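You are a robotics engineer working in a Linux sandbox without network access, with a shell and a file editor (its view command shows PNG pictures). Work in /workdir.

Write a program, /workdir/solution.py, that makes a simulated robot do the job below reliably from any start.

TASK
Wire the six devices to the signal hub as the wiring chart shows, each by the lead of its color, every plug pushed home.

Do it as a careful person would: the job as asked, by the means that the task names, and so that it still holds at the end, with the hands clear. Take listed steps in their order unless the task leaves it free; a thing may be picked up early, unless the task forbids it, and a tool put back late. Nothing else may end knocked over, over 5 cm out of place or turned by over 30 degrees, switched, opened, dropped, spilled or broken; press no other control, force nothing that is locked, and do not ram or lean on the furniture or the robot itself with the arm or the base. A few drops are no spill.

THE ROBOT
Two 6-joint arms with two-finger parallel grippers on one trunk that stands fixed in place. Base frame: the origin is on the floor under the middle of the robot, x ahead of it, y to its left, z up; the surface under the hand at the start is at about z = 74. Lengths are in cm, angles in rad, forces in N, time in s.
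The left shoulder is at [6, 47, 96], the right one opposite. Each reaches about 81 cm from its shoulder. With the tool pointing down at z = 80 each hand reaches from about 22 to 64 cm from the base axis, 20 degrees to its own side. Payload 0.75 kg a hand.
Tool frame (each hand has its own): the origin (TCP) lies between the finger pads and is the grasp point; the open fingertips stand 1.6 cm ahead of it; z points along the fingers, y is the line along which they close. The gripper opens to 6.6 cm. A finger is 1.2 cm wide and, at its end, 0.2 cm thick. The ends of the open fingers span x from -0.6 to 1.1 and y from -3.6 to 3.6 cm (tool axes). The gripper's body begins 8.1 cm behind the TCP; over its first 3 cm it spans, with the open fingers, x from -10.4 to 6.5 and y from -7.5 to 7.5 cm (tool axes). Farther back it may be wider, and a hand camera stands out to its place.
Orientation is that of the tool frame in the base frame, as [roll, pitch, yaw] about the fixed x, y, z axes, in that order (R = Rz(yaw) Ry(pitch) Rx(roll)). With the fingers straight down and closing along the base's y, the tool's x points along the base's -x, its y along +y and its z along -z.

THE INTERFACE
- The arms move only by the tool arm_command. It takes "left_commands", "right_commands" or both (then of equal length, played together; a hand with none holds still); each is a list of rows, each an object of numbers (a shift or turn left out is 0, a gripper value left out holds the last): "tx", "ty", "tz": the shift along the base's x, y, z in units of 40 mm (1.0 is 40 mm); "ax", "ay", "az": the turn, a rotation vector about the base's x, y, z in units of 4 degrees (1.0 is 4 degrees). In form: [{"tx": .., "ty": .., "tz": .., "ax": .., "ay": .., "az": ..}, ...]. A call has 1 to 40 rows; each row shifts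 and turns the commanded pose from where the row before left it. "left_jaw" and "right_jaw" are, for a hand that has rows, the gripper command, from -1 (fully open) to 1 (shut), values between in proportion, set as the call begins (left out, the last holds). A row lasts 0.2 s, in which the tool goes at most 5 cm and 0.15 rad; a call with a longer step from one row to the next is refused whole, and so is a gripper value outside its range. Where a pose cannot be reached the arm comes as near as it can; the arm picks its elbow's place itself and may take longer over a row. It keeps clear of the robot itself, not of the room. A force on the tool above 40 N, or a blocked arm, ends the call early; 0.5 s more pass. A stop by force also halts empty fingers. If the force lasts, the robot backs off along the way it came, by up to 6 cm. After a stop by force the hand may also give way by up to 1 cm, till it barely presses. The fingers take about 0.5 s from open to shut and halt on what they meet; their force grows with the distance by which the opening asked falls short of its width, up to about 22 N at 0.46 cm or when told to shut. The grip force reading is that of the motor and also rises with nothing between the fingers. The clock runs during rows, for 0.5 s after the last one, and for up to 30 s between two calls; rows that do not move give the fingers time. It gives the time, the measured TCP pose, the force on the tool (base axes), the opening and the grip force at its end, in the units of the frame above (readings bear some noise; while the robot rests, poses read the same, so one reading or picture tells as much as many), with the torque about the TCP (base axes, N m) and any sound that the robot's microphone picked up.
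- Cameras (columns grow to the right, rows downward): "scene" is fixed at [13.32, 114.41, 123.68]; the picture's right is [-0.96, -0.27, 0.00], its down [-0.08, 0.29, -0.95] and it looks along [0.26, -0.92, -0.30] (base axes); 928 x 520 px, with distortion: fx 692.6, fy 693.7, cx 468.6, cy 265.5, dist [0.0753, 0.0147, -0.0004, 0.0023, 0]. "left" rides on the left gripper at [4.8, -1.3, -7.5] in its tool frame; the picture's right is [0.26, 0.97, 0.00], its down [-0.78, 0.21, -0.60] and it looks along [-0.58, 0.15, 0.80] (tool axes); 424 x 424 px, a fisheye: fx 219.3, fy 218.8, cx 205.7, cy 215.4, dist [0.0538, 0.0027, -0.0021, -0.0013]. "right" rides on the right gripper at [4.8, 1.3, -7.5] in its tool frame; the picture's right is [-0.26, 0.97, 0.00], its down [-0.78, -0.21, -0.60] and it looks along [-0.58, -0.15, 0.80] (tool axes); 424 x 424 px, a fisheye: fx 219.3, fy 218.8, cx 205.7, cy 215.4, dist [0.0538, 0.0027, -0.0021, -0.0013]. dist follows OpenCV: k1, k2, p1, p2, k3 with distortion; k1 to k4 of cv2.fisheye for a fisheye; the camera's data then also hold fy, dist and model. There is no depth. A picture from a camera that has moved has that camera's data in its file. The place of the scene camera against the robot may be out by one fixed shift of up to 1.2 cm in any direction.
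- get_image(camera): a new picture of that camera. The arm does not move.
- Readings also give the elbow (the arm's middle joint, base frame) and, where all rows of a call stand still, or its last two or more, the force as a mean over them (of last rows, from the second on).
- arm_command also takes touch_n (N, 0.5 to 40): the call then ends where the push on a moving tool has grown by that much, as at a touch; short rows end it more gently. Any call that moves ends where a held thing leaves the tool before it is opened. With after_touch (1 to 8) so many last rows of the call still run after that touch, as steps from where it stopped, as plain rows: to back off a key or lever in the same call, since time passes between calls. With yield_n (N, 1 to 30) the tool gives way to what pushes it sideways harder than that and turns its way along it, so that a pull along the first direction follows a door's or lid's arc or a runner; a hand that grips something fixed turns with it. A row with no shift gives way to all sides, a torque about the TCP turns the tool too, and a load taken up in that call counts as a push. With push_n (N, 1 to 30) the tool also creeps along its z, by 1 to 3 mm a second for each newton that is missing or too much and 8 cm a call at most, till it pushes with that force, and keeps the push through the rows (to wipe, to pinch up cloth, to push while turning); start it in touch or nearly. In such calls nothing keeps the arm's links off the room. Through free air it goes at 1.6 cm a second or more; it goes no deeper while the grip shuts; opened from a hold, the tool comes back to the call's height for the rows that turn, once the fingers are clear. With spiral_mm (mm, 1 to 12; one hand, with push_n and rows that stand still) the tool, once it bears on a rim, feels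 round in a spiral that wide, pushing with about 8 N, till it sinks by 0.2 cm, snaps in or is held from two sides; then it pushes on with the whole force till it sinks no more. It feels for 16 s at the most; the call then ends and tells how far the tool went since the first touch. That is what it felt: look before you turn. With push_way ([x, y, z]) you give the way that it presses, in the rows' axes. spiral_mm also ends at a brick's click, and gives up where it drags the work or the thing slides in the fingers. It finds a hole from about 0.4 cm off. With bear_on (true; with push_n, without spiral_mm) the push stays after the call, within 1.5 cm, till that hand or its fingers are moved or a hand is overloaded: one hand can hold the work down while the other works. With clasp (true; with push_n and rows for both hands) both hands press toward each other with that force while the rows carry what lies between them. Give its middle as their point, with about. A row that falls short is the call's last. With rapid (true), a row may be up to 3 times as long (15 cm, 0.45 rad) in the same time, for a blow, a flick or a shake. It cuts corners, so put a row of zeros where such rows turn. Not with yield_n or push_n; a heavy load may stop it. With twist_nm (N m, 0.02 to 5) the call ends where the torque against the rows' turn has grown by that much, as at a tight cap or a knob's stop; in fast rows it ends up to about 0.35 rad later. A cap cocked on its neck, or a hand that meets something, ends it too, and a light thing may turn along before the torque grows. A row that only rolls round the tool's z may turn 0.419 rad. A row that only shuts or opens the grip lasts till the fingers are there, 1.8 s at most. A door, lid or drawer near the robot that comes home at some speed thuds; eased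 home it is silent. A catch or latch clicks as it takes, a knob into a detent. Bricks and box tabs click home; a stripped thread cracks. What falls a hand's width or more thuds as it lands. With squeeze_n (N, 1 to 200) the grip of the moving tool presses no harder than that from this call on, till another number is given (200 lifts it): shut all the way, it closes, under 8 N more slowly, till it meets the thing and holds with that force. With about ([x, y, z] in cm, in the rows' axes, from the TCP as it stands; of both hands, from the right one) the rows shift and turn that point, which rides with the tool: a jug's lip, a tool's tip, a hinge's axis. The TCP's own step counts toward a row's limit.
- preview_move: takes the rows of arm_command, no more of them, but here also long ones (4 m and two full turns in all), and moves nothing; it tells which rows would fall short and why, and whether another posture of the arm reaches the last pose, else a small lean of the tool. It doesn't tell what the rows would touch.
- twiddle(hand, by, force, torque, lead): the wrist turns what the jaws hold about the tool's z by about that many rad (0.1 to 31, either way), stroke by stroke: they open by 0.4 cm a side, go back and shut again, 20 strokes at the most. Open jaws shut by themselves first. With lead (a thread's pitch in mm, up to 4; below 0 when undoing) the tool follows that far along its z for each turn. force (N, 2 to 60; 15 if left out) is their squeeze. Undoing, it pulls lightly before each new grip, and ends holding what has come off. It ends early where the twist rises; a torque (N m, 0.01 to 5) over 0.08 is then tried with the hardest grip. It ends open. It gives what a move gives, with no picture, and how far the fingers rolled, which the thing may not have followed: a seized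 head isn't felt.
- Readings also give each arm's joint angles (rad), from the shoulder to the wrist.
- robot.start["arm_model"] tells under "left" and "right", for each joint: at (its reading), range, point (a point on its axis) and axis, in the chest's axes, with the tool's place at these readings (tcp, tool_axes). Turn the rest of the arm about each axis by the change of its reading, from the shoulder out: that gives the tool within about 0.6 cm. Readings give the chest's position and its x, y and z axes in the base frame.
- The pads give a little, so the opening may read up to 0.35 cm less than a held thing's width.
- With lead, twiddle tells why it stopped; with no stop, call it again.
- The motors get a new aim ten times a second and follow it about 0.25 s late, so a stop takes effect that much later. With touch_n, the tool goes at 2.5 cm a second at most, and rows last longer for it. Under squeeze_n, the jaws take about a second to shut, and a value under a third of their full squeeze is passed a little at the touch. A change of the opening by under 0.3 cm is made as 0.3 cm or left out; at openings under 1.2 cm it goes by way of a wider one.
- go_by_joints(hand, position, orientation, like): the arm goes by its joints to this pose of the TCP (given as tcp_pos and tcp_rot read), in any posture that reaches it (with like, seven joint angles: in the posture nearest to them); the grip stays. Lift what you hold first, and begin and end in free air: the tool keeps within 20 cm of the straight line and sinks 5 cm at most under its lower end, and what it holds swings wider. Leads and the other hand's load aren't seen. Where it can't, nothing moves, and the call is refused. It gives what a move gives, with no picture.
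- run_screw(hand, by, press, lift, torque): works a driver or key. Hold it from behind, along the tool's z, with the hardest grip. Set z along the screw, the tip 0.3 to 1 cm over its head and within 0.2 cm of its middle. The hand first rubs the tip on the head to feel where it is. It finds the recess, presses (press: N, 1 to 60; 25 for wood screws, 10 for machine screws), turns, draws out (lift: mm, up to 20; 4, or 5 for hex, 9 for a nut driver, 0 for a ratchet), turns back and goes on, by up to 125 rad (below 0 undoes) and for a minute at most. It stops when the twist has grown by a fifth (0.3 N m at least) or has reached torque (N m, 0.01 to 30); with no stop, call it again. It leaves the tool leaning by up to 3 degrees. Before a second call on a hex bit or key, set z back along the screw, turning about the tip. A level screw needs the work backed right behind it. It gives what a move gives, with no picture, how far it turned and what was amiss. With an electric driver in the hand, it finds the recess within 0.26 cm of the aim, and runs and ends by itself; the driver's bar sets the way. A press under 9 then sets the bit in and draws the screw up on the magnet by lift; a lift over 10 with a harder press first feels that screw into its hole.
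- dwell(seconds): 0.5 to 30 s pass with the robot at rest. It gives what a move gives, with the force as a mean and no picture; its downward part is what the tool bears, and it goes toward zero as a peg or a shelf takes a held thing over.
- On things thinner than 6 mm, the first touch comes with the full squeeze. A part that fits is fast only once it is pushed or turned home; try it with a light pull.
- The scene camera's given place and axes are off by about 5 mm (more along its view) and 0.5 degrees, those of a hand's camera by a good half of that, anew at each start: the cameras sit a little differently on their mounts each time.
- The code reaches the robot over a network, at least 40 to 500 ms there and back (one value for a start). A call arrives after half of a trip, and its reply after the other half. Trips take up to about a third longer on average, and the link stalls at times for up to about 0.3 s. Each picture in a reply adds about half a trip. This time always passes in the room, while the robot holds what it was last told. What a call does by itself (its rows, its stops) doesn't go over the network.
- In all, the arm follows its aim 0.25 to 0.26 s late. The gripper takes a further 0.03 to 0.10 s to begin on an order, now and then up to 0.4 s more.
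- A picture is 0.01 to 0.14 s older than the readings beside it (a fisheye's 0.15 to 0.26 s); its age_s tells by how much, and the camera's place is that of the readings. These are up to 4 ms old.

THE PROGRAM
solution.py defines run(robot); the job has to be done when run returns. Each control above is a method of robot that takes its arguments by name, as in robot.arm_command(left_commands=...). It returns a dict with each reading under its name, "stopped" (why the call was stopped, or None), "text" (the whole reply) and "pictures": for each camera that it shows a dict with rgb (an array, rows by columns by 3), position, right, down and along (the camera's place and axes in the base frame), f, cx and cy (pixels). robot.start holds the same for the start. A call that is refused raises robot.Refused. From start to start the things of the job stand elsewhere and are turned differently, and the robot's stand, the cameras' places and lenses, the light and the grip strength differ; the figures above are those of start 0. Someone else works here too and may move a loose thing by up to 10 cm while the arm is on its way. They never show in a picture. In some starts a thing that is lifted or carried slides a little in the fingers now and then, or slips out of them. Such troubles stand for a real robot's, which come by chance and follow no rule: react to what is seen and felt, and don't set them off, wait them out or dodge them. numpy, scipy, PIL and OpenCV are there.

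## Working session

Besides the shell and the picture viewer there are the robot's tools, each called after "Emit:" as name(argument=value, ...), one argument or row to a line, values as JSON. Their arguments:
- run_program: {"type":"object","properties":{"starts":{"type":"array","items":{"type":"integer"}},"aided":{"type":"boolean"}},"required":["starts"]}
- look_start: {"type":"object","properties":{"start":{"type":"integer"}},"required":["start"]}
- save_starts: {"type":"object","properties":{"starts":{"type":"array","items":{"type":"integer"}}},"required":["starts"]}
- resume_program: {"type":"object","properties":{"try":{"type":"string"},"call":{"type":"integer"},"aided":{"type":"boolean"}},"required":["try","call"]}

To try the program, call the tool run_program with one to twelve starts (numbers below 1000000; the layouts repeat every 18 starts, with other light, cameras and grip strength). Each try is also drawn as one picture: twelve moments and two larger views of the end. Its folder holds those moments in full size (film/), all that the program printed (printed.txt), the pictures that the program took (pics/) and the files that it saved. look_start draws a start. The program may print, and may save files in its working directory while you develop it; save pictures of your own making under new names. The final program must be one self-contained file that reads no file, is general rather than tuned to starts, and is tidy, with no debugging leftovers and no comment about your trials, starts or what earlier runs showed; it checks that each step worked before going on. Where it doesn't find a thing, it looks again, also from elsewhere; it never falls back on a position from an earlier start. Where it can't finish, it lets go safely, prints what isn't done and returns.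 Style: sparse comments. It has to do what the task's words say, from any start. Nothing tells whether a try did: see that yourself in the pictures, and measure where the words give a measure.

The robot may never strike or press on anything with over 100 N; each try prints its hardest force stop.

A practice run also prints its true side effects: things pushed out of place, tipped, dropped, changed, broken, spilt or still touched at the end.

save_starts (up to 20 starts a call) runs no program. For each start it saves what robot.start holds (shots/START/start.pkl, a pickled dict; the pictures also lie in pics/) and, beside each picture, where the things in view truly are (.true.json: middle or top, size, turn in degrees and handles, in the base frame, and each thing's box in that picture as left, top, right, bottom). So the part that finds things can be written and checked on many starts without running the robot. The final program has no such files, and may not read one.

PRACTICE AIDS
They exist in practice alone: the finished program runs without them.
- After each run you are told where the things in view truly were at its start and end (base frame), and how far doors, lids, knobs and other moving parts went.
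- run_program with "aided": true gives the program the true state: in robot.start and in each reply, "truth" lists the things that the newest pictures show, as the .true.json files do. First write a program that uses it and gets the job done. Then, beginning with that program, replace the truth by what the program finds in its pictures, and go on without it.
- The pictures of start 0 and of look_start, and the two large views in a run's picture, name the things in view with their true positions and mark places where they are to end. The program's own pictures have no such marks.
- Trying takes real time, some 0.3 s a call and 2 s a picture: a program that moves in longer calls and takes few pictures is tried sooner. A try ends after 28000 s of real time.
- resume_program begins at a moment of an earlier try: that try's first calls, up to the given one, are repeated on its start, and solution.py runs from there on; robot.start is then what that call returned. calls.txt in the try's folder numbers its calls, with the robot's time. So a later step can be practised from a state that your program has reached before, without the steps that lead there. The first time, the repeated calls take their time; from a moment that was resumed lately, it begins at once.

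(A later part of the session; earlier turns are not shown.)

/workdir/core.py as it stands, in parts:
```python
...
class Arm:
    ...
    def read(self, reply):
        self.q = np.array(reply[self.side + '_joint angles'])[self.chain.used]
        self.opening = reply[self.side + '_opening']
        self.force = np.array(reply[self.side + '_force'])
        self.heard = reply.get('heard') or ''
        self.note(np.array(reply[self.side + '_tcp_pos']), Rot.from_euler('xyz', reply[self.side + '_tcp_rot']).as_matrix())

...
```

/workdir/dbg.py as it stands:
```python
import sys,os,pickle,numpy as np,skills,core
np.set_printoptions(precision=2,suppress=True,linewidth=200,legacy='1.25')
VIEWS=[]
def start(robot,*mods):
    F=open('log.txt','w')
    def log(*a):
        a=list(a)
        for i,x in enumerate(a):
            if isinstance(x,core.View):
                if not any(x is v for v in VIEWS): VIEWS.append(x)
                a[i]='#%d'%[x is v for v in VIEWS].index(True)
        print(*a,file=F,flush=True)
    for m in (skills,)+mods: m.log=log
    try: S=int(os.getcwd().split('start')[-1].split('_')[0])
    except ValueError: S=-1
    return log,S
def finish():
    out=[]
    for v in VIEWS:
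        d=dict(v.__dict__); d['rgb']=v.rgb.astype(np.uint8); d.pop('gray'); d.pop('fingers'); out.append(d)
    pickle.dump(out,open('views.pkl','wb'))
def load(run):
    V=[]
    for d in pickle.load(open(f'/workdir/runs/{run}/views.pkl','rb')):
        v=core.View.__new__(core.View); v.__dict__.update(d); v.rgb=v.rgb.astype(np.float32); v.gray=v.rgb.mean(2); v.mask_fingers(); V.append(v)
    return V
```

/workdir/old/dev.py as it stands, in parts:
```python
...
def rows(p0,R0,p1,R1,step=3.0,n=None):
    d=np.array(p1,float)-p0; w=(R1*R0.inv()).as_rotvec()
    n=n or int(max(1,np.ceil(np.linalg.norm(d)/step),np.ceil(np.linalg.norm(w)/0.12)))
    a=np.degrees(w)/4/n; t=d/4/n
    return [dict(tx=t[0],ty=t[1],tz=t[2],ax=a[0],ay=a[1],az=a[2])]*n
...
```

View /workdir/tmp/m.png

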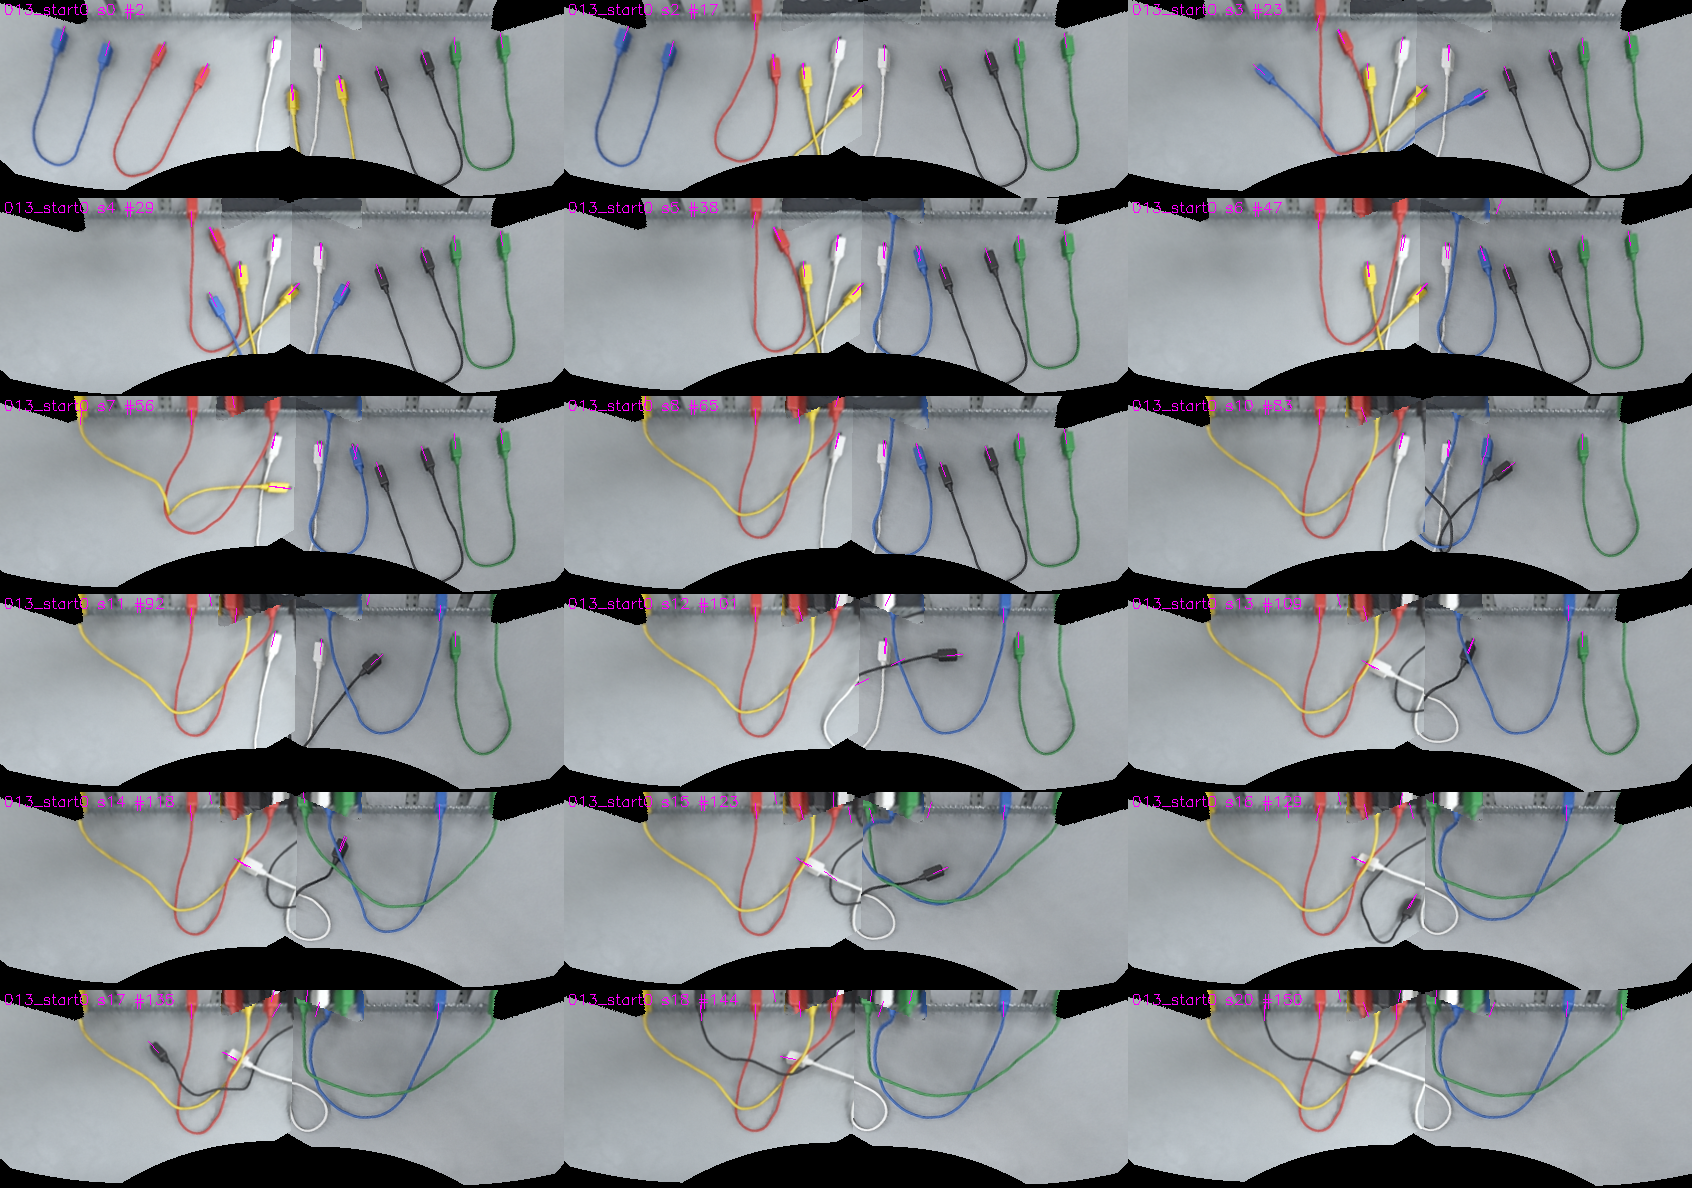

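```bash
cd /workdir; grep -B4 "found no way" runs/013_start7/log.txt | cut -c1-130 | head -24; echo; grep -B22 "did not go in" runs/013_start14/log.txt | grep -v see | cut -c1-140;  grep -B24 "did not go in" runs/013_start7/log.txt | grep -vE "see|go " | cut -c1-140; grep -h -B3 "has slid" runs/013_start*/log.txt | cut -c1-120
```

```text
   shut 1.4 [-0.36  0.14 -0.23] 0.7 0.7
   go right [ -5.   -33.85   5.  ] miss 0.23 [ 1.95  0.37 -2.27] [ 7.  0. -6.]  
   see [8, 9, 10] 19 True [-0.02  0.01 -0.07  0.09 -0.2  -0.06] 1.0 #68
   hold 1.00 3 [ 0.85 -0.02 -1.13] [ 0.   -0.03  1.17]
FAILED it found no way there; nothing moved
   lay spot (-8.392451646254074, array([-10., -34.]), 0, 5.314132102234569, 32.923697539280475)
FAILED2 it found no way there; nothing moved
--
   shut 1.4 [-0.18  0.09 -0.06] 0.7 0.7
   go right [ -5.   -31.69   5.  ] miss 0.68 [ 1.85  0.39 -2.22] [ 6.  0. -6.]  
   see [8, 9, 11] 21 True [-0.01 -0.01 -0.08  0.13 -0.21 -0.13] 1.2 #73
   hold 1.00 3 [ 0.69 -0.01 -1.18] [ 0.03 -0.57  0.96]
FAILED it found no way there; nothing moved
   lay spot (-8.38213542215064, array([-10., -32.]), 0, 6.3655321851358195, 31.92572127945001)
FAILED2 it found no way there; nothing moved
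--
   go left [-10.58  31.02   5.  ] miss 0.16 [-1.03  0.51  1.82] [ 1. -1. -5.]  
   see [] 15 True [-0.02 -0.03 -0.03  0.    0.07  0.05] 0.6 #151
   hold 0.55 35 [ 0.77  0.   -1.31] [ 0.   21.75  0.  ]
   lay spot (-8.259004898189218, array([-10.,  35.]), -0.05466810534999764, 3.4525353003264136, 30.52126681830782)
FAILED2 it found no way there; nothing moved
--
   go left [-12.75  32.16   5.  ] miss 0.13 [-0.76  0.85  2.11] [ 0. -1. -6.]  
   see [0] 10 True [ 0.   -0.05  0.   -0.    0.02 -0.03] 0.5 #156

   hold 1.00 3 [ 0.46  0.03 -1.49] [ 0.12 -0.26 -0.22]
   tip [-3.35 -0.09  0.26]
   go left [-4.4   5.07  1.49] miss 0.39 [-0.92  0.86  1.64] [-8. 10.  3.]  
   hold 1.00 3 [ 0.45  0.02 -1.49] [ 0.09 -0.63 -0.45]
   tip [-1.47  0.13 -0.16]
   go left [-3.59  5.07  1.49] miss 0.50 [-0.89  0.88  1.59] [-8. 11.  2.]  
   hold 1.00 3 [ 0.42  0.02 -1.47] [ 0.04 -0.44 -0.19]
   tip [-0.72  0.1  -0.26]
   push 0 [-0.16  0.14 -0.3 ] [-8. 10.  4.]  
   push 2 [-0.11 -0.15 -0.3 ] [-14.  14.   6.]  
   spiral [-0.08 -1.38 -0.89] [-5.  8.  1.] 81.4 the arm was blocked; the commanded pose  
   push 8 [-0.04 -2.1  -1.17] [-16.  15.   5.]  
   push 14 [-0.   -2.24 -1.19] [-20.  14.   2.]  
   spiral [-0.09 -3.79 -0.93] [ 2. -3. -0.] 97.0 the arm was blocked; the commanded pose  
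   push 8 [-0.04 -4.46 -1.29] [-17.  17.   5.]  
   push 14 [-0.04 -4.87 -0.82] [-11.   2.  -3.]  
   push 20 [-0.04 -4.95 -0.83] [ -3. -19.  -5.]  
   push 26 [-0.05 -4.95 -0.81] [-12.  -2.  -6.]  
   go left [-6.17  0.23  0.62] miss 0.65 [-0.86  0.97  1.55] [  8. -16.  -6.]  
FAILED the plug did not go in
   spot [-10.04  20.23  -3.11] [-14.74  13.98   1.82] 9 [0.9, 1.0, 0.92]
   shut 1.56 [ 0.15 -0.02  0.11] 0.7 0.48260563893453645
   hold 0.75 35 [ 0.61  0.03 -1.37] [0.01 2.82 0.41]
   hold 0.85 3 [ 0.64  0.04 -1.37] [0.   2.41 0.5 ]
   tip [-2.96  0.05  0.41]
   hold 0.80 3 [ 0.67  0.05 -1.38] [-0.1   2.04  0.51]
   tip [-1.27 -0.16 -0.  ]
   hold 0.82 3 [ 0.67  0.06 -1.4 ] [-0.21  1.4   0.59]
   tip [-0.49 -0.13  0.02]
   push 0 [-0.52 -0.29 -0.28] [-8.  2.  4.]  
   push 2 [-0.65 -0.11 -0.87] [-20.   6.   5.]  
   spiral [ 1.74 -0.22 -0.71] [-1. -0.  3.] 344.5 it sank and bears again, or is held from 
--
   hold 0.96 3 [ 0.58  0.04 -1.14] [-0.21 -3.93 -0.73]
   tip [-3.62  0.53 -0.4 ]
   hold 0.96 3 [ 0.58  0.05 -1.14] [-0.33 -3.95 -0.83]
   tip [-1.88  0.47 -0.48]
   hold 0.96 3 [ 0.57  0.04 -1.14] [-0.42 -3.98 -0.77]
   tip [-1.16  0.47 -0.58]
   push 0 [-0.79  0.47 -0.61] [-6.  1.  2.]  
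   push 2 [-0.15  0.57 -0.47] [-4. -0.  3.]  
   spiral [ 0.63  1.84 -1.56] [-18.   1.   1.] 910.5  
   push 8 [ 1.73  1.74 -0.65] [-18.  -2.   9.]  
   push 14 [ 1.76  1.76 -0.66] [-25.   1.  11.]  
   spiral [ 1.74  1.88 -0.59] [-20.   6.  11.] 933.0  
   push 8 [ 1.75  1.76 -0.55] [-3. -3. -8.]  
   push 14 [ 1.74  1.59 -0.26] [-8.  1. -7.]  
   push 20 [ 1.74  1.61 -0.21] [-12.  -2.  -6.]  
   push 26 [ 1.75  1.59 -0.17] [-19.  -1.  -5.]  
   go right [ -4.92 -16.41   1.44] miss 0.24 [-1.4   0.46  1.98] [-5. -4.  2.]  
   see [7] 19 True [ 0.    0.01  0.04 -0.03  0.18 -0.04] 0.8 #107
   hold 0.67 35 [ 0.93 -0.09 -1.41] [ 0.09 -6.82  0.52]
FAILED the plug has slid in the fingers
--
   go right [ -6.72 -16.5    1.14] miss 0.26 [-1.59  0.45  2.21] [-3. -2.  4.]  
   see [6, 7, 11] 28 True [ 0.02  0.02  0.06  0.01  0.09 -0.08] 0.8 #77
   hold 0.88 3 [ 0.56 -0.01 -1.14] [-0.06 -7.26 -0.33]
FAILED the plug has slid in the fingers
--
   go left [-6.89  8.46  0.97] miss 0.97 [-0.76  0.85  1.49] [ 0. -1.  3.]  
   see [] 22 True [-0.05 -0.08  0.01 -0.09  0.03 -0.13] 1.0 #100
   hold 0.48 35 [ 0.88  0.03 -0.85] [ 0.09 -8.59 -1.09]
FAILED the plug has slid in the fingers
```

```bash
cd /workdir; cat > t5.py <<'E'
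import re,glob,sys,numpy as np
np.set_printoptions(precision=2,suppress=True)
def vec(l): return np.array(re.search(r'\[(.*?)\]',l).group(1).split(),float)
for f in sorted(glob.glob(f'runs/{sys.argv[1]}_start*/log.txt')):
    L=open(f).read().split('\n'); rows=[]
    for i,l in enumerate(L):
        if l.startswith('===='): w=l.replace('[',' ').replace(']',' ').split(); tag=w[1][0]+w[2][:3]+w[6]
        if l.startswith('   push 2 '):
            n=L[i+1]; m=next(x for x in L[i+1:i+9] if 'snap' in x or 'FAIL' in x or 'push 26' in x)
            rows.append('%s %s%s'%(tag,vec(l),'' if not n.startswith('   spiral') else '->%s'%(vec(m)[1:] if 'snap' in m else 'X')))
    print(f[5:16],'; '.join(rows).replace('  ',' ').replace('[ ','[').replace(' ]',']'))
E
python3 t5.py 013
```

```text
013_start0/ lred2 [0.18 -0.02 -0.05]->[0.03 -0.15]; rblu8 [0.18 0.03 -0.09]->[0.05 -0.14]; lred4 [0.17 -0.04 -0.11]->[-0.05 -0.17]; lyel0 [0.24 -0.04 0.]->[-0.05 -0.08]; lyel3 [0.03 0.01 0.06]->[-0.06 -0.15]; rgre11 [0.27 0.03 -0.12]; rbla5 [-0.02 0.04 -0.12]->[0.09 -0.16]; rblu10 [0.26 0.06 -0.07]; rwhi6 [-0.04 0.08 -0.08]->[0.09 -0.1]; rgre7 [0.07 0.07 -0.09]->[0.07 -0.12]; lbla1 [0.28 -0.  -0.01]
013_start14 rgre11 [0.3  0.06 -0.04]; lred4 [-0.11 -0.15 -0.3]->X; rbla5 [0.17 0.03 0.07]->[-0.01 0.06]; rgre7 [0.11 0.05 0.03]->[-0.01 0.06]; lred4 [0.14 -0.02 -0.04]->[0.01 -0.07]; rwhi9 [0.33 0.06 -0.03]; rwhi6 [0.32 -0.  -0.02]; lred2 [0.21 -0.11 -0.05]->[-0.08 -0.06]; lbla1 [0.45 -0.03 0.05]; rblu10 [0.34 0.05 0.07]; rblu8 [0.01 0.08 -0.05]->[0.04 -0.04]; lyel0 [0.13 -0.07 -0.12]->[-0.1 -0.19]Traceback (most recent call last):
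  File "/workdir/t5.py", line 9, in <module>
    n=L[i+1]; m=next(x for x in L[i+1:i+9] if 'snap' in x or 'FAIL' in x or 'push 26' in x)
                ~~~~^^^^^^^^^^^^^^^^^^^^^^^^^^^^^^^^^^^^^^^^^^^^^^^^^^^^^^^^^^^^^^^^^^^^^^^
StopIteration
```

```bash
cd /workdir; ls; wc -l core.py plugs.py skills.py job.py dbg.py; cat core.py
```

```text
__pycache__
core.py
dbg.py
job.py
k1.py
mont.py
old
pics
plugs.py
rep.sh
runs
shots
skills.py
solution.py
start0
sv.py
t1.py
t2.py
t3.py
t4.py
t5.py
tmp
top.py
vw.py
  533 core.py
  194 plugs.py
  244 skills.py
  180 job.py
   26 dbg.py
 1177 total
import itertools

import cv2
import numpy as np
from scipy.spatial.transform import Rotation as Rot

# Panel frame: x into the sockets' face, y along the row to the left, z up from the socket row.
SOCKET_Y = np.array([32.5, 24.5, 16.5, 8.5, 5.1, 1.7, -1.7, -5.1, -8.5, -16.5, -24.5, -32.5])
IS_PORT = np.array([0] * 3 + [1] * 6 + [0] * 3)
SOCKETS = np.stack([np.where(IS_PORT, -0.08, -0.16), SOCKET_Y, np.zeros(12)], 1)
RAIL_HOLES = np.array([[-0.025, 1.27 * (i + 0.5), -3.92] for i in range(-28, 28)])
TABLE = -4.475
PANEL_GUESS = np.array([52.0, 0.0, 74.0 - TABLE])
DEG = np.pi / 180
# Tool frame, y measured outward from the pad: three edges of a finger, and its whole outline from the camera.
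FINGER_EDGES = np.array([[[0.55, -0.04, 1.54], [-0.12, -0.06, 1.49]], [[-0.12, -0.06, 1.49], [-2.09, 0.48, -4.0]],
                         [[0.79, 0.25, 1.5], [1.49, 1.66, -1.9]]])
FINGER_HULL = np.array([[0.7, -0.05, 1.6], [-0.15, -0.06, 1.55], [-2.2, 0.45, -4.0], [-2.5, 0.8, -8.0], [1.6, 0.6, -4.0],
                        [0.8, 0.27, 1.55], [1.55, 1.7, -1.9], [1.6, 2.9, -3.0], [1.0, 4.2, -4.0], [1.0, 4.2, -8.0]])
STIFFNESS = np.array([200.0, 170.0, 240.0, 60.0, 60.0, 30.0])
DEAD_BAND = np.array([4.8, 0.28, 8.7, 2.2, 2.0, 5.3]) * 1e-3
WRIST_TO_TCP = 20.0


class Failed(Exception):
    pass


def rotvec(v):
    return cv2.Rodrigues(np.asarray(v, float))[0]


def log_rot(m):
    return Rot.from_matrix(m).as_rotvec()


def level_frame(yaw, pitch=0.0, roll=0.0):
    return rotvec([0, 0, yaw]) @ rotvec([0, pitch, 0]) @ rotvec([roll, 0, 0])


def hand_frame(yaw, tilt, roll=0.0):
    """Tool axes with the fingers down and leaning forward by tilt along the heading yaw."""
    return level_frame(yaw, 0, roll) @ rotvec([0, -tilt, 0]) @ np.diag([-1.0, 1.0, -1.0])


def camera_axes(picture):
    return Rot.from_matrix(np.array([picture['right'], picture['down'], picture['along']]).T).as_matrix()


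def wrap(a):
    return (a + np.pi) % (2 * np.pi) - np.pi


def solve(residuals, prior, start=None, rounds=8, scale=2.0):
    """Robust least squares with a zero-mean prior of the given spreads; gives the fit and its covariance."""
    prior = np.asarray(prior, float)
    x = np.zeros(len(prior)) if start is None else np.array(start, float)
    for _ in range(rounds):
        r = residuals(x)
        jac = np.stack([(residuals(x + 1e-5 * e) - r) / 1e-5 for e in np.eye(len(x))], 1)
        w = 1 / (1 + (r / scale) ** 2)
        info = jac.T @ (jac * w[:, None]) + np.diag(prior ** -2.0)
        step = np.linalg.solve(info, jac.T @ (w * r) + x / prior ** 2)
        x = x - step
        if np.abs(step / prior).max() < 1e-3:
            break
    return x, np.linalg.inv(info)


class View:
    """A fisheye picture with the pose of the tool that carries the camera."""

    def __init__(self, picture, mount, tcp, axes, opening):
        self.rgb = np.asarray(picture['rgb'], np.float32)
        self.gray = self.rgb.mean(2)
        self.focal = np.array([picture['f'], picture['fy']])
        self.centre = np.array([picture['cx'], picture['cy']])
        self.dist = np.asarray(picture['dist'], float)
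        self.mount, self.opening = mount, opening
        self.place(tcp, axes)
        self.mask_fingers()

    def place(self, tcp, axes):
        self.tcp, self.axes = tcp, axes
        self.eye, self.look = tcp + axes @ self.mount[0], axes @ self.mount[1]

    def bend(self, t):
        k = self.dist
        return 1 + t * t * (k[0] + t * t * (k[1] + t * t * (k[2] + t * t * k[3])))

    def project(self, points, nudge=None):
        eye, look = self.eye, self.look
        if nudge is not None:
            turn = rotvec(nudge[3:])
            eye, look = self.tcp + nudge[:3] + turn @ (eye - self.tcp), turn @ look
        c = (np.asarray(points, float) - eye) @ look
        r = np.hypot(c[..., 0], c[..., 1]) + 1e-9
        t = np.minimum(np.arctan2(r, c[..., 2]), 1.6)
        return c[..., :2] * (t * self.bend(t) / r)[..., None] * self.focal + self.centre

    def rays(self, pixels):
        m = (np.asarray(pixels, float) - self.centre) / self.focal
        r = np.hypot(m[..., 0], m[..., 1]) + 1e-9
        t = r
        for _ in range(8):
            t = r / self.bend(t)
        return np.concatenate([m * (np.sin(t) / r)[..., None], np.cos(t)[..., None]], -1) @ self.look.T

    def inside(self, pixels, margin=3):
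        size = np.array(self.gray.shape[::-1]) - 1
        return (((pixels > margin) & (pixels < size - margin)).all(-1)
                & (np.linalg.norm(pixels - self.centre, axis=-1) < 1.13 * self.focal[0] - margin))

    def sample(self, pixels, image=None, mode=cv2.INTER_CUBIC):
        uv = pixels.astype(np.float32)
        return cv2.remap(self.gray if image is None else image, uv[..., 0], uv[..., 1], mode)

    def finger_points(self, points, side):
        return self.tcp + (points * [1, side, 1] + [0, side * self.opening / 2, 0]) @ self.axes.T

    def mask_fingers(self):
        mask = np.zeros(self.gray.shape, np.uint8)
        for side in (-1, 1):
            outline = self.project(self.finger_points(FINGER_HULL, side))
            cv2.fillConvexPoly(mask, cv2.convexHull(outline.round().astype(np.int32)), 1)
        self.fingers = cv2.dilate(mask, np.ones((3, 3)))

    def clear(self, pixels, margin=3):
        u, v = np.moveaxis(np.clip(pixels.round().astype(int), 0, np.array(self.gray.shape[::-1]) - 1), -1, 0)
        return self.inside(pixels, margin) & (self.fingers[v, u] == 0)

    def nudge(self, v):
        self.place(self.tcp + v[:3], rotvec(v[3:]) @ self.axes)


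def find_edges(view, image, points, normals, reach):
    """For each outline point the nearby step down (in colour, any step) across it: pixel, direction, height."""
    pixels = view.project(points)
    way = view.project(points + 0.02 * normals) - pixels
    way /= np.linalg.norm(way, axis=1, keepdims=True)
    along = np.stack([-way[:, 1], way[:, 0]], 1)
    steps = np.arange(-reach - 1.5, reach + 1.6, 0.5)
    lines = pixels[:, None] + steps[None, :, None] * way[:, None]
    profile = np.mean([view.sample(lines + s * along[:, None], image) for s in (-1, 0, 1)], 0)
    drop = profile[:, :-4] - profile[:, 4:]
    if drop.ndim == 3:
        drop = np.linalg.norm(drop, axis=2)
    steps = steps[2:-2]
    peak = (drop[:, 1:-1] >= drop[:, :-2]) & (drop[:, 1:-1] >= drop[:, 2:])
    best = np.argmax(peak * drop[:, 1:-1] * np.exp(-0.5 * (steps[1:-1] / reach) ** 2), 1) + 1
    rows = np.arange(len(points))
    a, b, c = drop[rows, best - 1], drop[rows, best], drop[rows, best + 1]
    offset = steps[best] + 0.5 * np.clip((a - c) / (2 * (a - 2 * b + c) - 1e-6), -1, 1)
    return pixels + offset[:, None] * way, way, b * peak[rows, best - 1] * view.inside(pixels)


def fit_mount(view):
    """The camera's true place on the gripper, from where it sees the fingers' edges."""
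    spans = [(a, b, np.linspace(0.1, 0.9, n)[:, None]) for (a, b), n in zip(FINGER_EDGES, (5, 14, 14))]
    points, ahead, inner = (np.vstack([view.finger_points(p, side) for side in (-1, 1)]) for p in (
        np.vstack([a + t * (b - a) for a, b, t in spans]), np.vstack([b + 0 * t for a, b, t in spans]),
        np.tile([0, 0.9, -1], (33, 1))))
    image, start, fits = -60 * np.log(view.gray + 15), (view.tcp, view.axes), []
    for guess in (0, -0.6, 0.6):
        x = np.r_[guess * view.look[:, 2], 0, 0, 0]
        for reach in (12, 8, 5, 3, 2, 1.5):
            view.nudge(x)
            normals = np.cross(ahead - points, points - view.eye)
            normals *= np.sign(((points - inner) * normals).sum(1))[:, None] / np.linalg.norm(normals, axis=1)[:, None]
            edges, way, height = find_edges(view, image, points, normals, reach)
            view.place(*start)
            weight = np.clip(height / 15, 0, 1)
            x, _ = solve(lambda v: ((view.project(points, v) - edges) * way).sum(1) * weight / (0.2 * reach),
                         [0.3] * 3 + [0.004] * 3, x, rounds=4, scale=1)
        fits.append((np.mean((np.abs(((view.project(points, x) - edges) * way).sum(1)) < 0.5) & (weight > 0.3)), x))
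    share, x = max(fits, key=lambda f: f[0])
    view.nudge(x)
    mount = start[1].T @ (view.eye - start[0]), start[1].T @ view.look
    view.place(*start)
    return mount, share


def face_grid(centre, half_y, half_z, per_cm):
    ny, nz = int(round(half_y * per_cm)), int(round(half_z * per_cm))
    z, y = np.meshgrid(-np.arange(-nz, nz + 1) / per_cm, -np.arange(-ny, ny + 1) / per_cm, indexing='ij')
    return np.stack([np.zeros_like(y), y, z], -1) + centre


def disc_template(radii, shades, per_cm):
    n = int(np.ceil(radii[-1] * per_cm))
    r = np.hypot(*np.mgrid[-n:n + 1, -n:n + 1]) / per_cm
    t = np.full_like(r, shades[-1])
    for radius, shade in list(zip(radii, shades))[-2::-1]:
        w = np.clip((radius - r) * per_cm / 1.5 + 0.5, 0, 1)
        t = t * (1 - w) + shade * w
    return t.astype(np.float32)


PER_CM = 16
DOT = disc_template([0.3, 0.9], [0, 1], PER_CM)
RING = disc_template([0.3, 0.78, 1.1], [0, 1, 0.2], PER_CM)
EYE = disc_template([0.3, 0.55], [0, 1], PER_CM)
HOLE = disc_template([0.2, 0.42], [0, 1], PER_CM)


def find_marks(view, template, centre, half_y, half_z, least, contrast):
    """Places on the panel's face near centre that look like the template: rows of y, z, likeness."""
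    half = template.shape[0] // 2 / PER_CM
    pixels = view.project(face_grid(centre, half_y + half, half_z + half, PER_CM))
    image = view.sample(pixels)
    like = cv2.matchTemplate(image, template, cv2.TM_CCOEFF_NORMED)
    flat = template - template.mean()
    depth = cv2.matchTemplate(image, flat / (flat ** 2).sum(), cv2.TM_CCORR)
    unseen = cv2.matchTemplate((~view.clear(pixels)).astype(np.float32), np.ones_like(template), cv2.TM_CCORR)
    peak = (like == cv2.dilate(like, np.ones((7, 7)))) & (like > least) & (depth > contrast) & (unseen < 0.5)
    found = []
    for i, j in np.argwhere(peak[1:-1, 1:-1]) + 1:
        di, dj = [(a - c) / (2 * (a - 2 * like[i, j] + c) - 1e-9)
                  for a, c in ((like[i - 1, j], like[i + 1, j]), (like[i, j - 1], like[i, j + 1]))]
        found.append([centre[1] - (j + dj - like.shape[1] // 2) / PER_CM,
                      centre[2] - (i + di - like.shape[0] // 2) / PER_CM, like[i, j]])
    return np.array(found).reshape(-1, 3)


def match_row(marks):
    """The largest set of marks (y, z, likeness, is a port) that fits the socket row: {socket: mark}."""
    best, best_score = {}, 0
    for a, b in itertools.combinations(range(len(marks)), 2):
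        dy, dz = marks[a, :2] - marks[b, :2]
        if abs(dy) < 2.2 or abs(dz / dy) > 0.4:
            continue
        for i, j in itertools.chain(zip(range(11), range(1, 12)), zip(range(1, 12), range(11))):
            if (IS_PORT[i] != marks[a, 3] or IS_PORT[j] != marks[b, 3] or abs(marks[a, 0] - SOCKET_Y[i]) > 18
                    or not 0.6 < dy / (SOCKET_Y[i] - SOCKET_Y[j]) < 1.6):
                continue
            row = {i: a, j: b}
            for n in sorted(set(range(12)) - {i, j}, key=lambda n: abs(SOCKET_Y[n] - SOCKET_Y[i])):
                near = sorted(row, key=lambda m: abs(SOCKET_Y[m] - SOCKET_Y[n]))[:3]
                y = np.polyval(np.polyfit(SOCKET_Y[near], marks[[row[m] for m in near], 0], 1), SOCKET_Y[n])
                z = np.polyval(np.polyfit(*marks[list(row.values()), :2].T, 1), y)
                gap = abs(SOCKET_Y[near[0]] - SOCKET_Y[n])
                miss = np.hypot((marks[:, 0] - y) / (0.3 + 0.2 * gap), (marks[:, 1] - z) / (0.2 + 0.03 * gap))
                miss[marks[:, 3] != IS_PORT[n]] = 9
                if miss.min() < 1 and miss.argmin() not in row.values():
                    row[n] = miss.argmin()
            if len(row) > best_score:
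                best, best_score = row, len(row)
    return best


def first_fix(view):
    """Finds the socket row anywhere ahead; gives the nudge that brings the view's pose onto the panel frame."""
    marks = np.vstack([np.c_[m, np.full(len(m), kind)] for kind, m in enumerate(
        find_marks(view, t, np.zeros(3), 50, 11, 0.68, 25) for t in (DOT, RING))])
    row = match_row(marks)
    if len(row) < 7 or len(set(IS_PORT[list(row)])) < 2:
        return None
    points = SOCKETS[list(row)]
    pixels = view.project(np.c_[np.zeros(len(row)), marks[list(row.values()), :2]])
    x, _ = solve(lambda v: (view.project(points, v) - pixels).ravel() / 0.3, [8, 8, 0.6, 0.15, 0.15, 0.15], rounds=25)
    return x if np.median(np.linalg.norm(view.project(points, x) - pixels, axis=1)) < 0.6 else None


def panel_fix(view, prior, empty):
    """The nudge that fits the view to the empty sockets and the rail's holes, the surest marks first."""
    marks = [(i, SOCKETS[i], RING if IS_PORT[i] else DOT, 0.75, 25, 0.2) for i in empty]
    marks += [(-1, p, HOLE, 0.68, 12, 0.4) for p in RAIL_HOLES]
    marks = [m for m in marks if np.linalg.norm(m[1] - view.eye) < (33 if m[0] < 0 else 45)
             and abs(m[1][1] - view.eye[1]) < -2.2 * view.eye[0] and view.clear(view.project(m[1]), 0)]
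    start, root = (view.tcp, view.axes), np.linalg.cholesky(prior)
    x, cov, seen = np.zeros(6), prior, []

    def window(point):
        sight = point - view.eye
        on_face = ((np.eye(3) - np.outer(sight / sight[0], [1, 0, 0]))[1:]
                   @ np.c_[np.eye(3), np.cross(np.eye(3), point - view.tcp).T])
        return 2.5 * np.sqrt(np.diag(on_face @ cov @ on_face.T)) + 0.15

    while marks:
        doubt = np.array([window(m[1])[0] / (0.8 if m[3] <= 0.7 else 3.0) for m in marks])
        if doubt.min() > 1:
            break
        now = doubt <= max(0.6, np.sort(doubt)[:3].max() * (doubt.min() > 0.6))
        for n in np.flatnonzero(now):
            index, point, template, least, contrast, noise = marks[n]
            size = window(point)
            wide = index >= 0 and size.max() >= 0.7
            found = find_marks(view, template if wide or index < 0 else EYE, point, *size, least, contrast)
            if len(found):
                cost = (((found[:, :2] - point[1:]) / size) ** 2).sum(1) - 5 * found[:, 2]
                seen.append((index, point, view.project(np.r_[point[0], found[cost.argmin(), :2]]), noise))
            elif wide and least > 0.7:
                marks[n], now[n] = (index, point, template, 0.7, contrast, noise), False
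        marks = list(itertools.compress(marks, ~now))
        if seen:
            points, pixels, noise = (np.array([s[k] for s in seen]) for k in (1, 2, 3))
            view.place(*start)
            x, cov = solve(lambda v: ((view.project(points, root @ v) - pixels) / noise[:, None]).ravel(), np.ones(6), x)
            cov = root @ cov @ root.T
            view.nudge(root @ x)
    good = [s[0] for s in seen if np.linalg.norm(view.project(s[1]) - s[2]) < 3 * s[3]]
    view.place(*start)
    sockets = [i for i in good if i >= 0]
    return dict(sockets=sockets, holes=len(good) - len(sockets), cov=cov, nudge=root @ x, surprise=np.linalg.norm(x),
                sound=len(good) + 3 * len(sockets) >= 7 and len(good) > 0.6 * len(seen))


class Chain:
    """Kinematics of one arm in the base frame."""

    def __init__(self, model, chest):
        self.used = [i for i, (low, high) in enumerate(model['range']) if high > low]
        self.at, self.range = np.array(model['at'])[self.used], np.array(model['range'])[self.used]
        self.points = np.array(model['point'])[self.used] + chest
        self.axes = np.array(model['axis'])[self.used]
        self.axes /= np.linalg.norm(self.axes, axis=1, keepdims=True)
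        self.tcp = np.array(model['tcp']) + chest
        self.tool = Rot.from_matrix(np.array(model['tool_axes']).T).as_matrix()

    def forward(self, q):
        turn, shift, axes, points = np.eye(3), np.zeros(3), [], []
        for axis, point, angle in zip(self.axes, self.points, q - self.at):
            axes.append(turn @ axis)
            points.append(turn @ point + shift)
            step = rotvec(axis * angle)
            turn, shift = turn @ step, shift + turn @ (point - step @ point)
        tcp, axes = turn @ self.tcp + shift, np.array(axes)
        return tcp, turn @ self.tool, np.vstack([np.cross(axes, tcp - np.array(points)).T, axes.T])

    def inverse(self, tcp, tool, q):
        weight = np.array([1, 1, 1, 20, 20, 20])
        for _ in range(40):
            p, r, jac = self.forward(q)
            miss = np.r_[tcp - p, log_rot(tool @ r.T)] * weight
            if np.linalg.norm(miss) < 3e-3:
                break
            jac = jac * weight[:, None]
            step = np.linalg.solve(jac.T @ jac + 0.05 * np.eye(6), jac.T @ miss)
            q = q + step * min(1, 0.5 / np.abs(step).max())
            q[2] = max(q[2], 0.45)
        return q, np.linalg.norm(miss)


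def eased(length, speed):
    """Shares of a way that slow down at its end, so that the soft joints do not swing past."""
    pieces = [0.25]
    while sum(pieces) < length:
        pieces.append(min(2 * pieces[-1], speed))
    return np.cumsum(pieces[::-1]) / sum(pieces)


class Arm:
    """One arm, posed in the panel frame.

    A Kalman filter holds what the readings lack: the joints' offsets, the panel's shift and turn, and a local rest.
    """
    LOCAL = np.array([0.1] * 3 + [0.3 * DEG] * 3)

    def __init__(self, robot, side):
        start = robot.start
        self.robot, self.side, self.sign = robot, side, 1 if side == 'left' else -1
        self.chain = Chain(start['arm_model'][side], np.array(start['chest position']))
        self.state = np.zeros(18)
        self.cov = np.diag(np.r_[np.array([1, 0.5, 0.7, 3.5, 2.5, 2.5]) * DEG, 8, 8, 0.35, 0.003, 0.003, 0.05,
                                 self.LOCAL] ** 2)
        self.lead = np.zeros(6)
        self.read(start)
        picture = start['pictures'][side]
        self.given_mount = (self.read_axes.T @ (picture['position'] - self.read_tcp),
                            self.read_axes.T @ camera_axes(picture))
        self.mount, self.mount_share = fit_mount(View(picture, self.given_mount, np.zeros(3), np.eye(3), self.opening))

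    def read(self, reply):
        self.q = np.array(reply[self.side + '_joint angles'])[self.chain.used]
        self.opening = reply[self.side + '_opening']
        self.force = np.array(reply[self.side + '_force'])
        self.heard = reply.get('heard') or ''
        self.note(np.array(reply[self.side + '_tcp_pos']), Rot.from_euler('xyz', reply[self.side + '_tcp_rot']).as_matrix())

    def note(self, read_tcp, read_axes):
        self.read_tcp, self.read_axes = read_tcp, read_axes
        p, r, _ = self.chain.forward(self.q)
        self.mismatch = read_tcp - p - PANEL_GUESS, read_axes @ r.T

    def pose(self):
        p, r, _ = self.chain.forward(self.q + self.state[:6])
        turn = rotvec(self.state[9:12])
        return (turn @ (p + self.mismatch[0] + self.state[6:9]) + self.state[12:15],
                rotvec(self.state[15:]) @ turn @ self.mismatch[1] @ r)

    def joints_for(self, tcp, axes, bend):
        """Joint angles for a pose with the wrist bent to the given side; None where it is out of reach."""
        turn = rotvec(self.state[9:12])
        p = turn.T @ (tcp - self.state[12:15]) - self.state[6:9] - self.mismatch[0]
        r = self.mismatch[1].T @ turn.T @ rotvec(-self.state[15:]) @ axes
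        q, miss = self.chain.inverse(p, r, self.q + self.state[:6])
        if (q[4] - self.state[4]) * bend < 0:
            q[3:] = q[3:] * [1, -1, 1] + [np.pi, 0, np.pi]
        q = np.r_[q[:3], wrap(q[3:])] - self.state[:6]
        return q if miss < 0.3 else None

    def ease(self, poses, bend):
        """How far these poses keep from the joints' limits and from a straight wrist."""
        joints = [self.joints_for(*pose, bend) for pose in poses]
        if any(q is None for q in joints):
            return -1
        room = np.minimum(joints - self.chain.range[:, 0], self.chain.range[:, 1] - joints)
        swing = np.ptp([q[3] for q in joints + [self.q] * int(self.q[4] * bend > 0)])
        return min(room[:, 3::2].min(), 4 * room.min(), min(q[4] * bend for q in joints) + 0.05, 3.2 - swing)

    def bend_for(self, poses, enough):
        bend = np.sign(self.q[4]) or 1
        return max((bend, -bend), key=lambda b: min(self.ease(poses, b), enough))

    def look(self):
        picture = self.robot.get_image(camera=self.side)['pictures'][self.side]
        axes = camera_axes(picture) @ self.given_mount[1].T
        self.note(picture['position'] - axes @ self.given_mount[0], axes)
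        return View(picture, self.mount, *self.pose(), self.opening)

    def sensitivity(self):
        panel = np.eye(6)
        panel[:3, 3:] = np.cross(np.eye(3), self.pose()[0]).T
        return np.c_[self.chain.forward(self.q + self.state[:6])[2], panel, np.eye(6)]

    def learn(self, view, nudge, cov):
        """Takes in a fix of the view's pose, and moves the view there."""
        h = self.sensitivity()
        prior = h @ self.cov @ h.T
        gain = self.cov @ h.T @ np.linalg.inv(prior)
        view.nudge(nudge)
        for _ in range(4):
            tcp, axes = self.pose()
            self.state += gain @ np.r_[view.tcp - tcp, log_rot(view.axes @ axes.T)]
        rest = np.eye(18) - gain @ h
        self.cov = rest @ self.cov @ rest.T + gain @ cov @ gain.T

    def see(self, empty, view=None):
        view, h = view or self.look(), self.sensitivity()
        view.fix = panel_fix(view, h @ self.cov @ h.T, empty)
        if view.fix['sound']:
            self.learn(view, view.fix['nudge'], view.fix['cov'])
        return view

    def moved(self, reply):
        before = self.q
        self.read(reply)
        keep = np.exp(-np.linalg.norm((self.q - before) * [3, 3, 3, 1, 1, 1]) - 0.02)
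        fade = np.r_[np.ones(12), np.full(6, keep)]
        self.state *= fade
        self.cov = self.cov * np.outer(fade, fade) + np.diag(np.r_[np.zeros(12), (1 - keep ** 2) * self.LOCAL ** 2])
        if reply['stopped']:
            self.lead = np.zeros(6)
        return reply

    def command(self, rows, opening=None, **options):
        if opening is not None:
            options[self.side + '_jaw'] = float(np.clip(1 - opening / 3.3, -1, 1))
        return self.moved(self.robot.arm_command(**{self.side + '_commands': rows}, **options))

    def go_by_joints(self, q):
        tcp, axes, _ = self.chain.forward(q)
        like = np.zeros(7)
        like[self.chain.used] = q
        self.lead = np.zeros(6)
        try:
            return self.moved(self.robot.go_by_joints(
                hand=self.side, position=(tcp + self.mismatch[0] + PANEL_GUESS).tolist(), like=like.tolist(),
                orientation=Rot.from_matrix(self.mismatch[1] @ axes).as_euler('xyz').tolist()))
        except self.robot.Refused as refusal:
            raise Failed(str(refusal)) from None

    def way(self, q0, q1, shares):
        """Joint angles along a straight line of the TCP, with the wrist's joints turning evenly."""
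        p0, p1 = self.chain.forward(q0)[0], self.chain.forward(q1)[0]
        for share in shares:
            q = q0 + share * (q1 - q0)
            for _ in range(3):
                p, _, jac = self.chain.forward(q)
                jac = jac[:3, :3]
                q[:3] += np.linalg.solve(jac.T @ jac + 4 * np.eye(3), jac.T @ (p0 + share * (p1 - p0) - p))
            yield q

    def move(self, tcp, axes, bend=None, **options):
        """Goes to a pose; where the wrist has to pass through straight, that piece goes by the joints."""
        bend = bend or self.bend_for([(tcp, axes)], 0.04)
        q0, q1 = self.q, self.joints_for(tcp, axes, bend)
        if q1 is None:
            raise Failed('out of reach')
        if q0[4] * bend < 0.08 and np.abs(q1 - q0).max() > 0.4:
            shares = np.clip((np.array([-0.22, 0.22]) * bend - q0[4]) / (q1[4] - q0[4]), 0, 1)
            before, after = self.way(q0, q1, shares)
            reply = self.follow(before, **options) if shares[0] > 0.05 else None
            if not (reply and reply['stopped']):
                reply = self.go_by_joints(after)
            if reply['stopped']:
                return reply
        return self.follow(q1, **options)

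    def follow(self, q1, speed=3.0, force=None, **options):
        """Goes to joint angles, leading each joint by its friction and by what the wanted force bends it."""
        q0 = self.q
        (p0, r0, _), (p1, r1, jac) = self.chain.forward(q0), self.chain.forward(q1)
        length = max(np.linalg.norm(p1 - p0), speed / 0.1 * np.linalg.norm(log_rot(r1 @ r0.T)),
                     speed / 0.16 * np.abs(q1 - q0).max(), 0.3 * (force is not None))
        far = np.linalg.norm(p1 - p0) > 4 or np.abs(q1 - q0).max() > 0.5
        shares = eased(length, speed)
        path = [q0] + list(self.way(q0, q1, shares))
        rates = q1 - (path[-min(4, len(path))] if far else q0)
        band = DEAD_BAND.copy()
        band[1] *= np.linalg.norm((p1 - WRIST_TO_TCP * r1[:, 2] - self.chain.points[1])[:2])
        lead = np.where(np.abs(rates) > 5e-4, np.sign(rates) * band, np.clip(self.lead, -band, band))
        if force is not None:
            lead = lead + jac[:3].T @ force / 100 / STIFFNESS
        aims = [self.chain.forward(q + self.lead + s * (lead - self.lead))[:2] for q, s in zip(path, np.r_[0, shares])]
        rows = []
        for (pa, ra), (pb, rb) in zip(aims, aims[1:]):
            step = np.r_[(pb - pa) / 4, log_rot(rb @ ra.T) / DEG / 4]
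            count = int(max(np.linalg.norm(step[:3]) / 1.2, np.linalg.norm(step[3:]) / 2.1)) + 1
            rows += [dict(zip(('tx', 'ty', 'tz', 'ax', 'ay', 'az'), map(float, step / count)))] * count
        for first in range(0, len(rows), 40):
            reply = self.command(rows[first:first + 40], **options)
            if reply['stopped']:
                return reply
        short = q1 - self.q
        if np.linalg.norm((jac @ short) * [1, 1, 1, 15, 15, 15]) > 2.8 or np.abs(short).max() > 0.4:
            self.lead = np.zeros(6)
        elif force is None:
            doubt = np.where(np.abs(self.q - q0) > 2e-3, 1.0 if far else 0.6, 0.0)
            self.lead = lead + short - doubt * np.clip(short, *np.array([-1, 1]) * (0.03 if far else 0.006))
        else:
            self.lead = lead + short
        return reply
```

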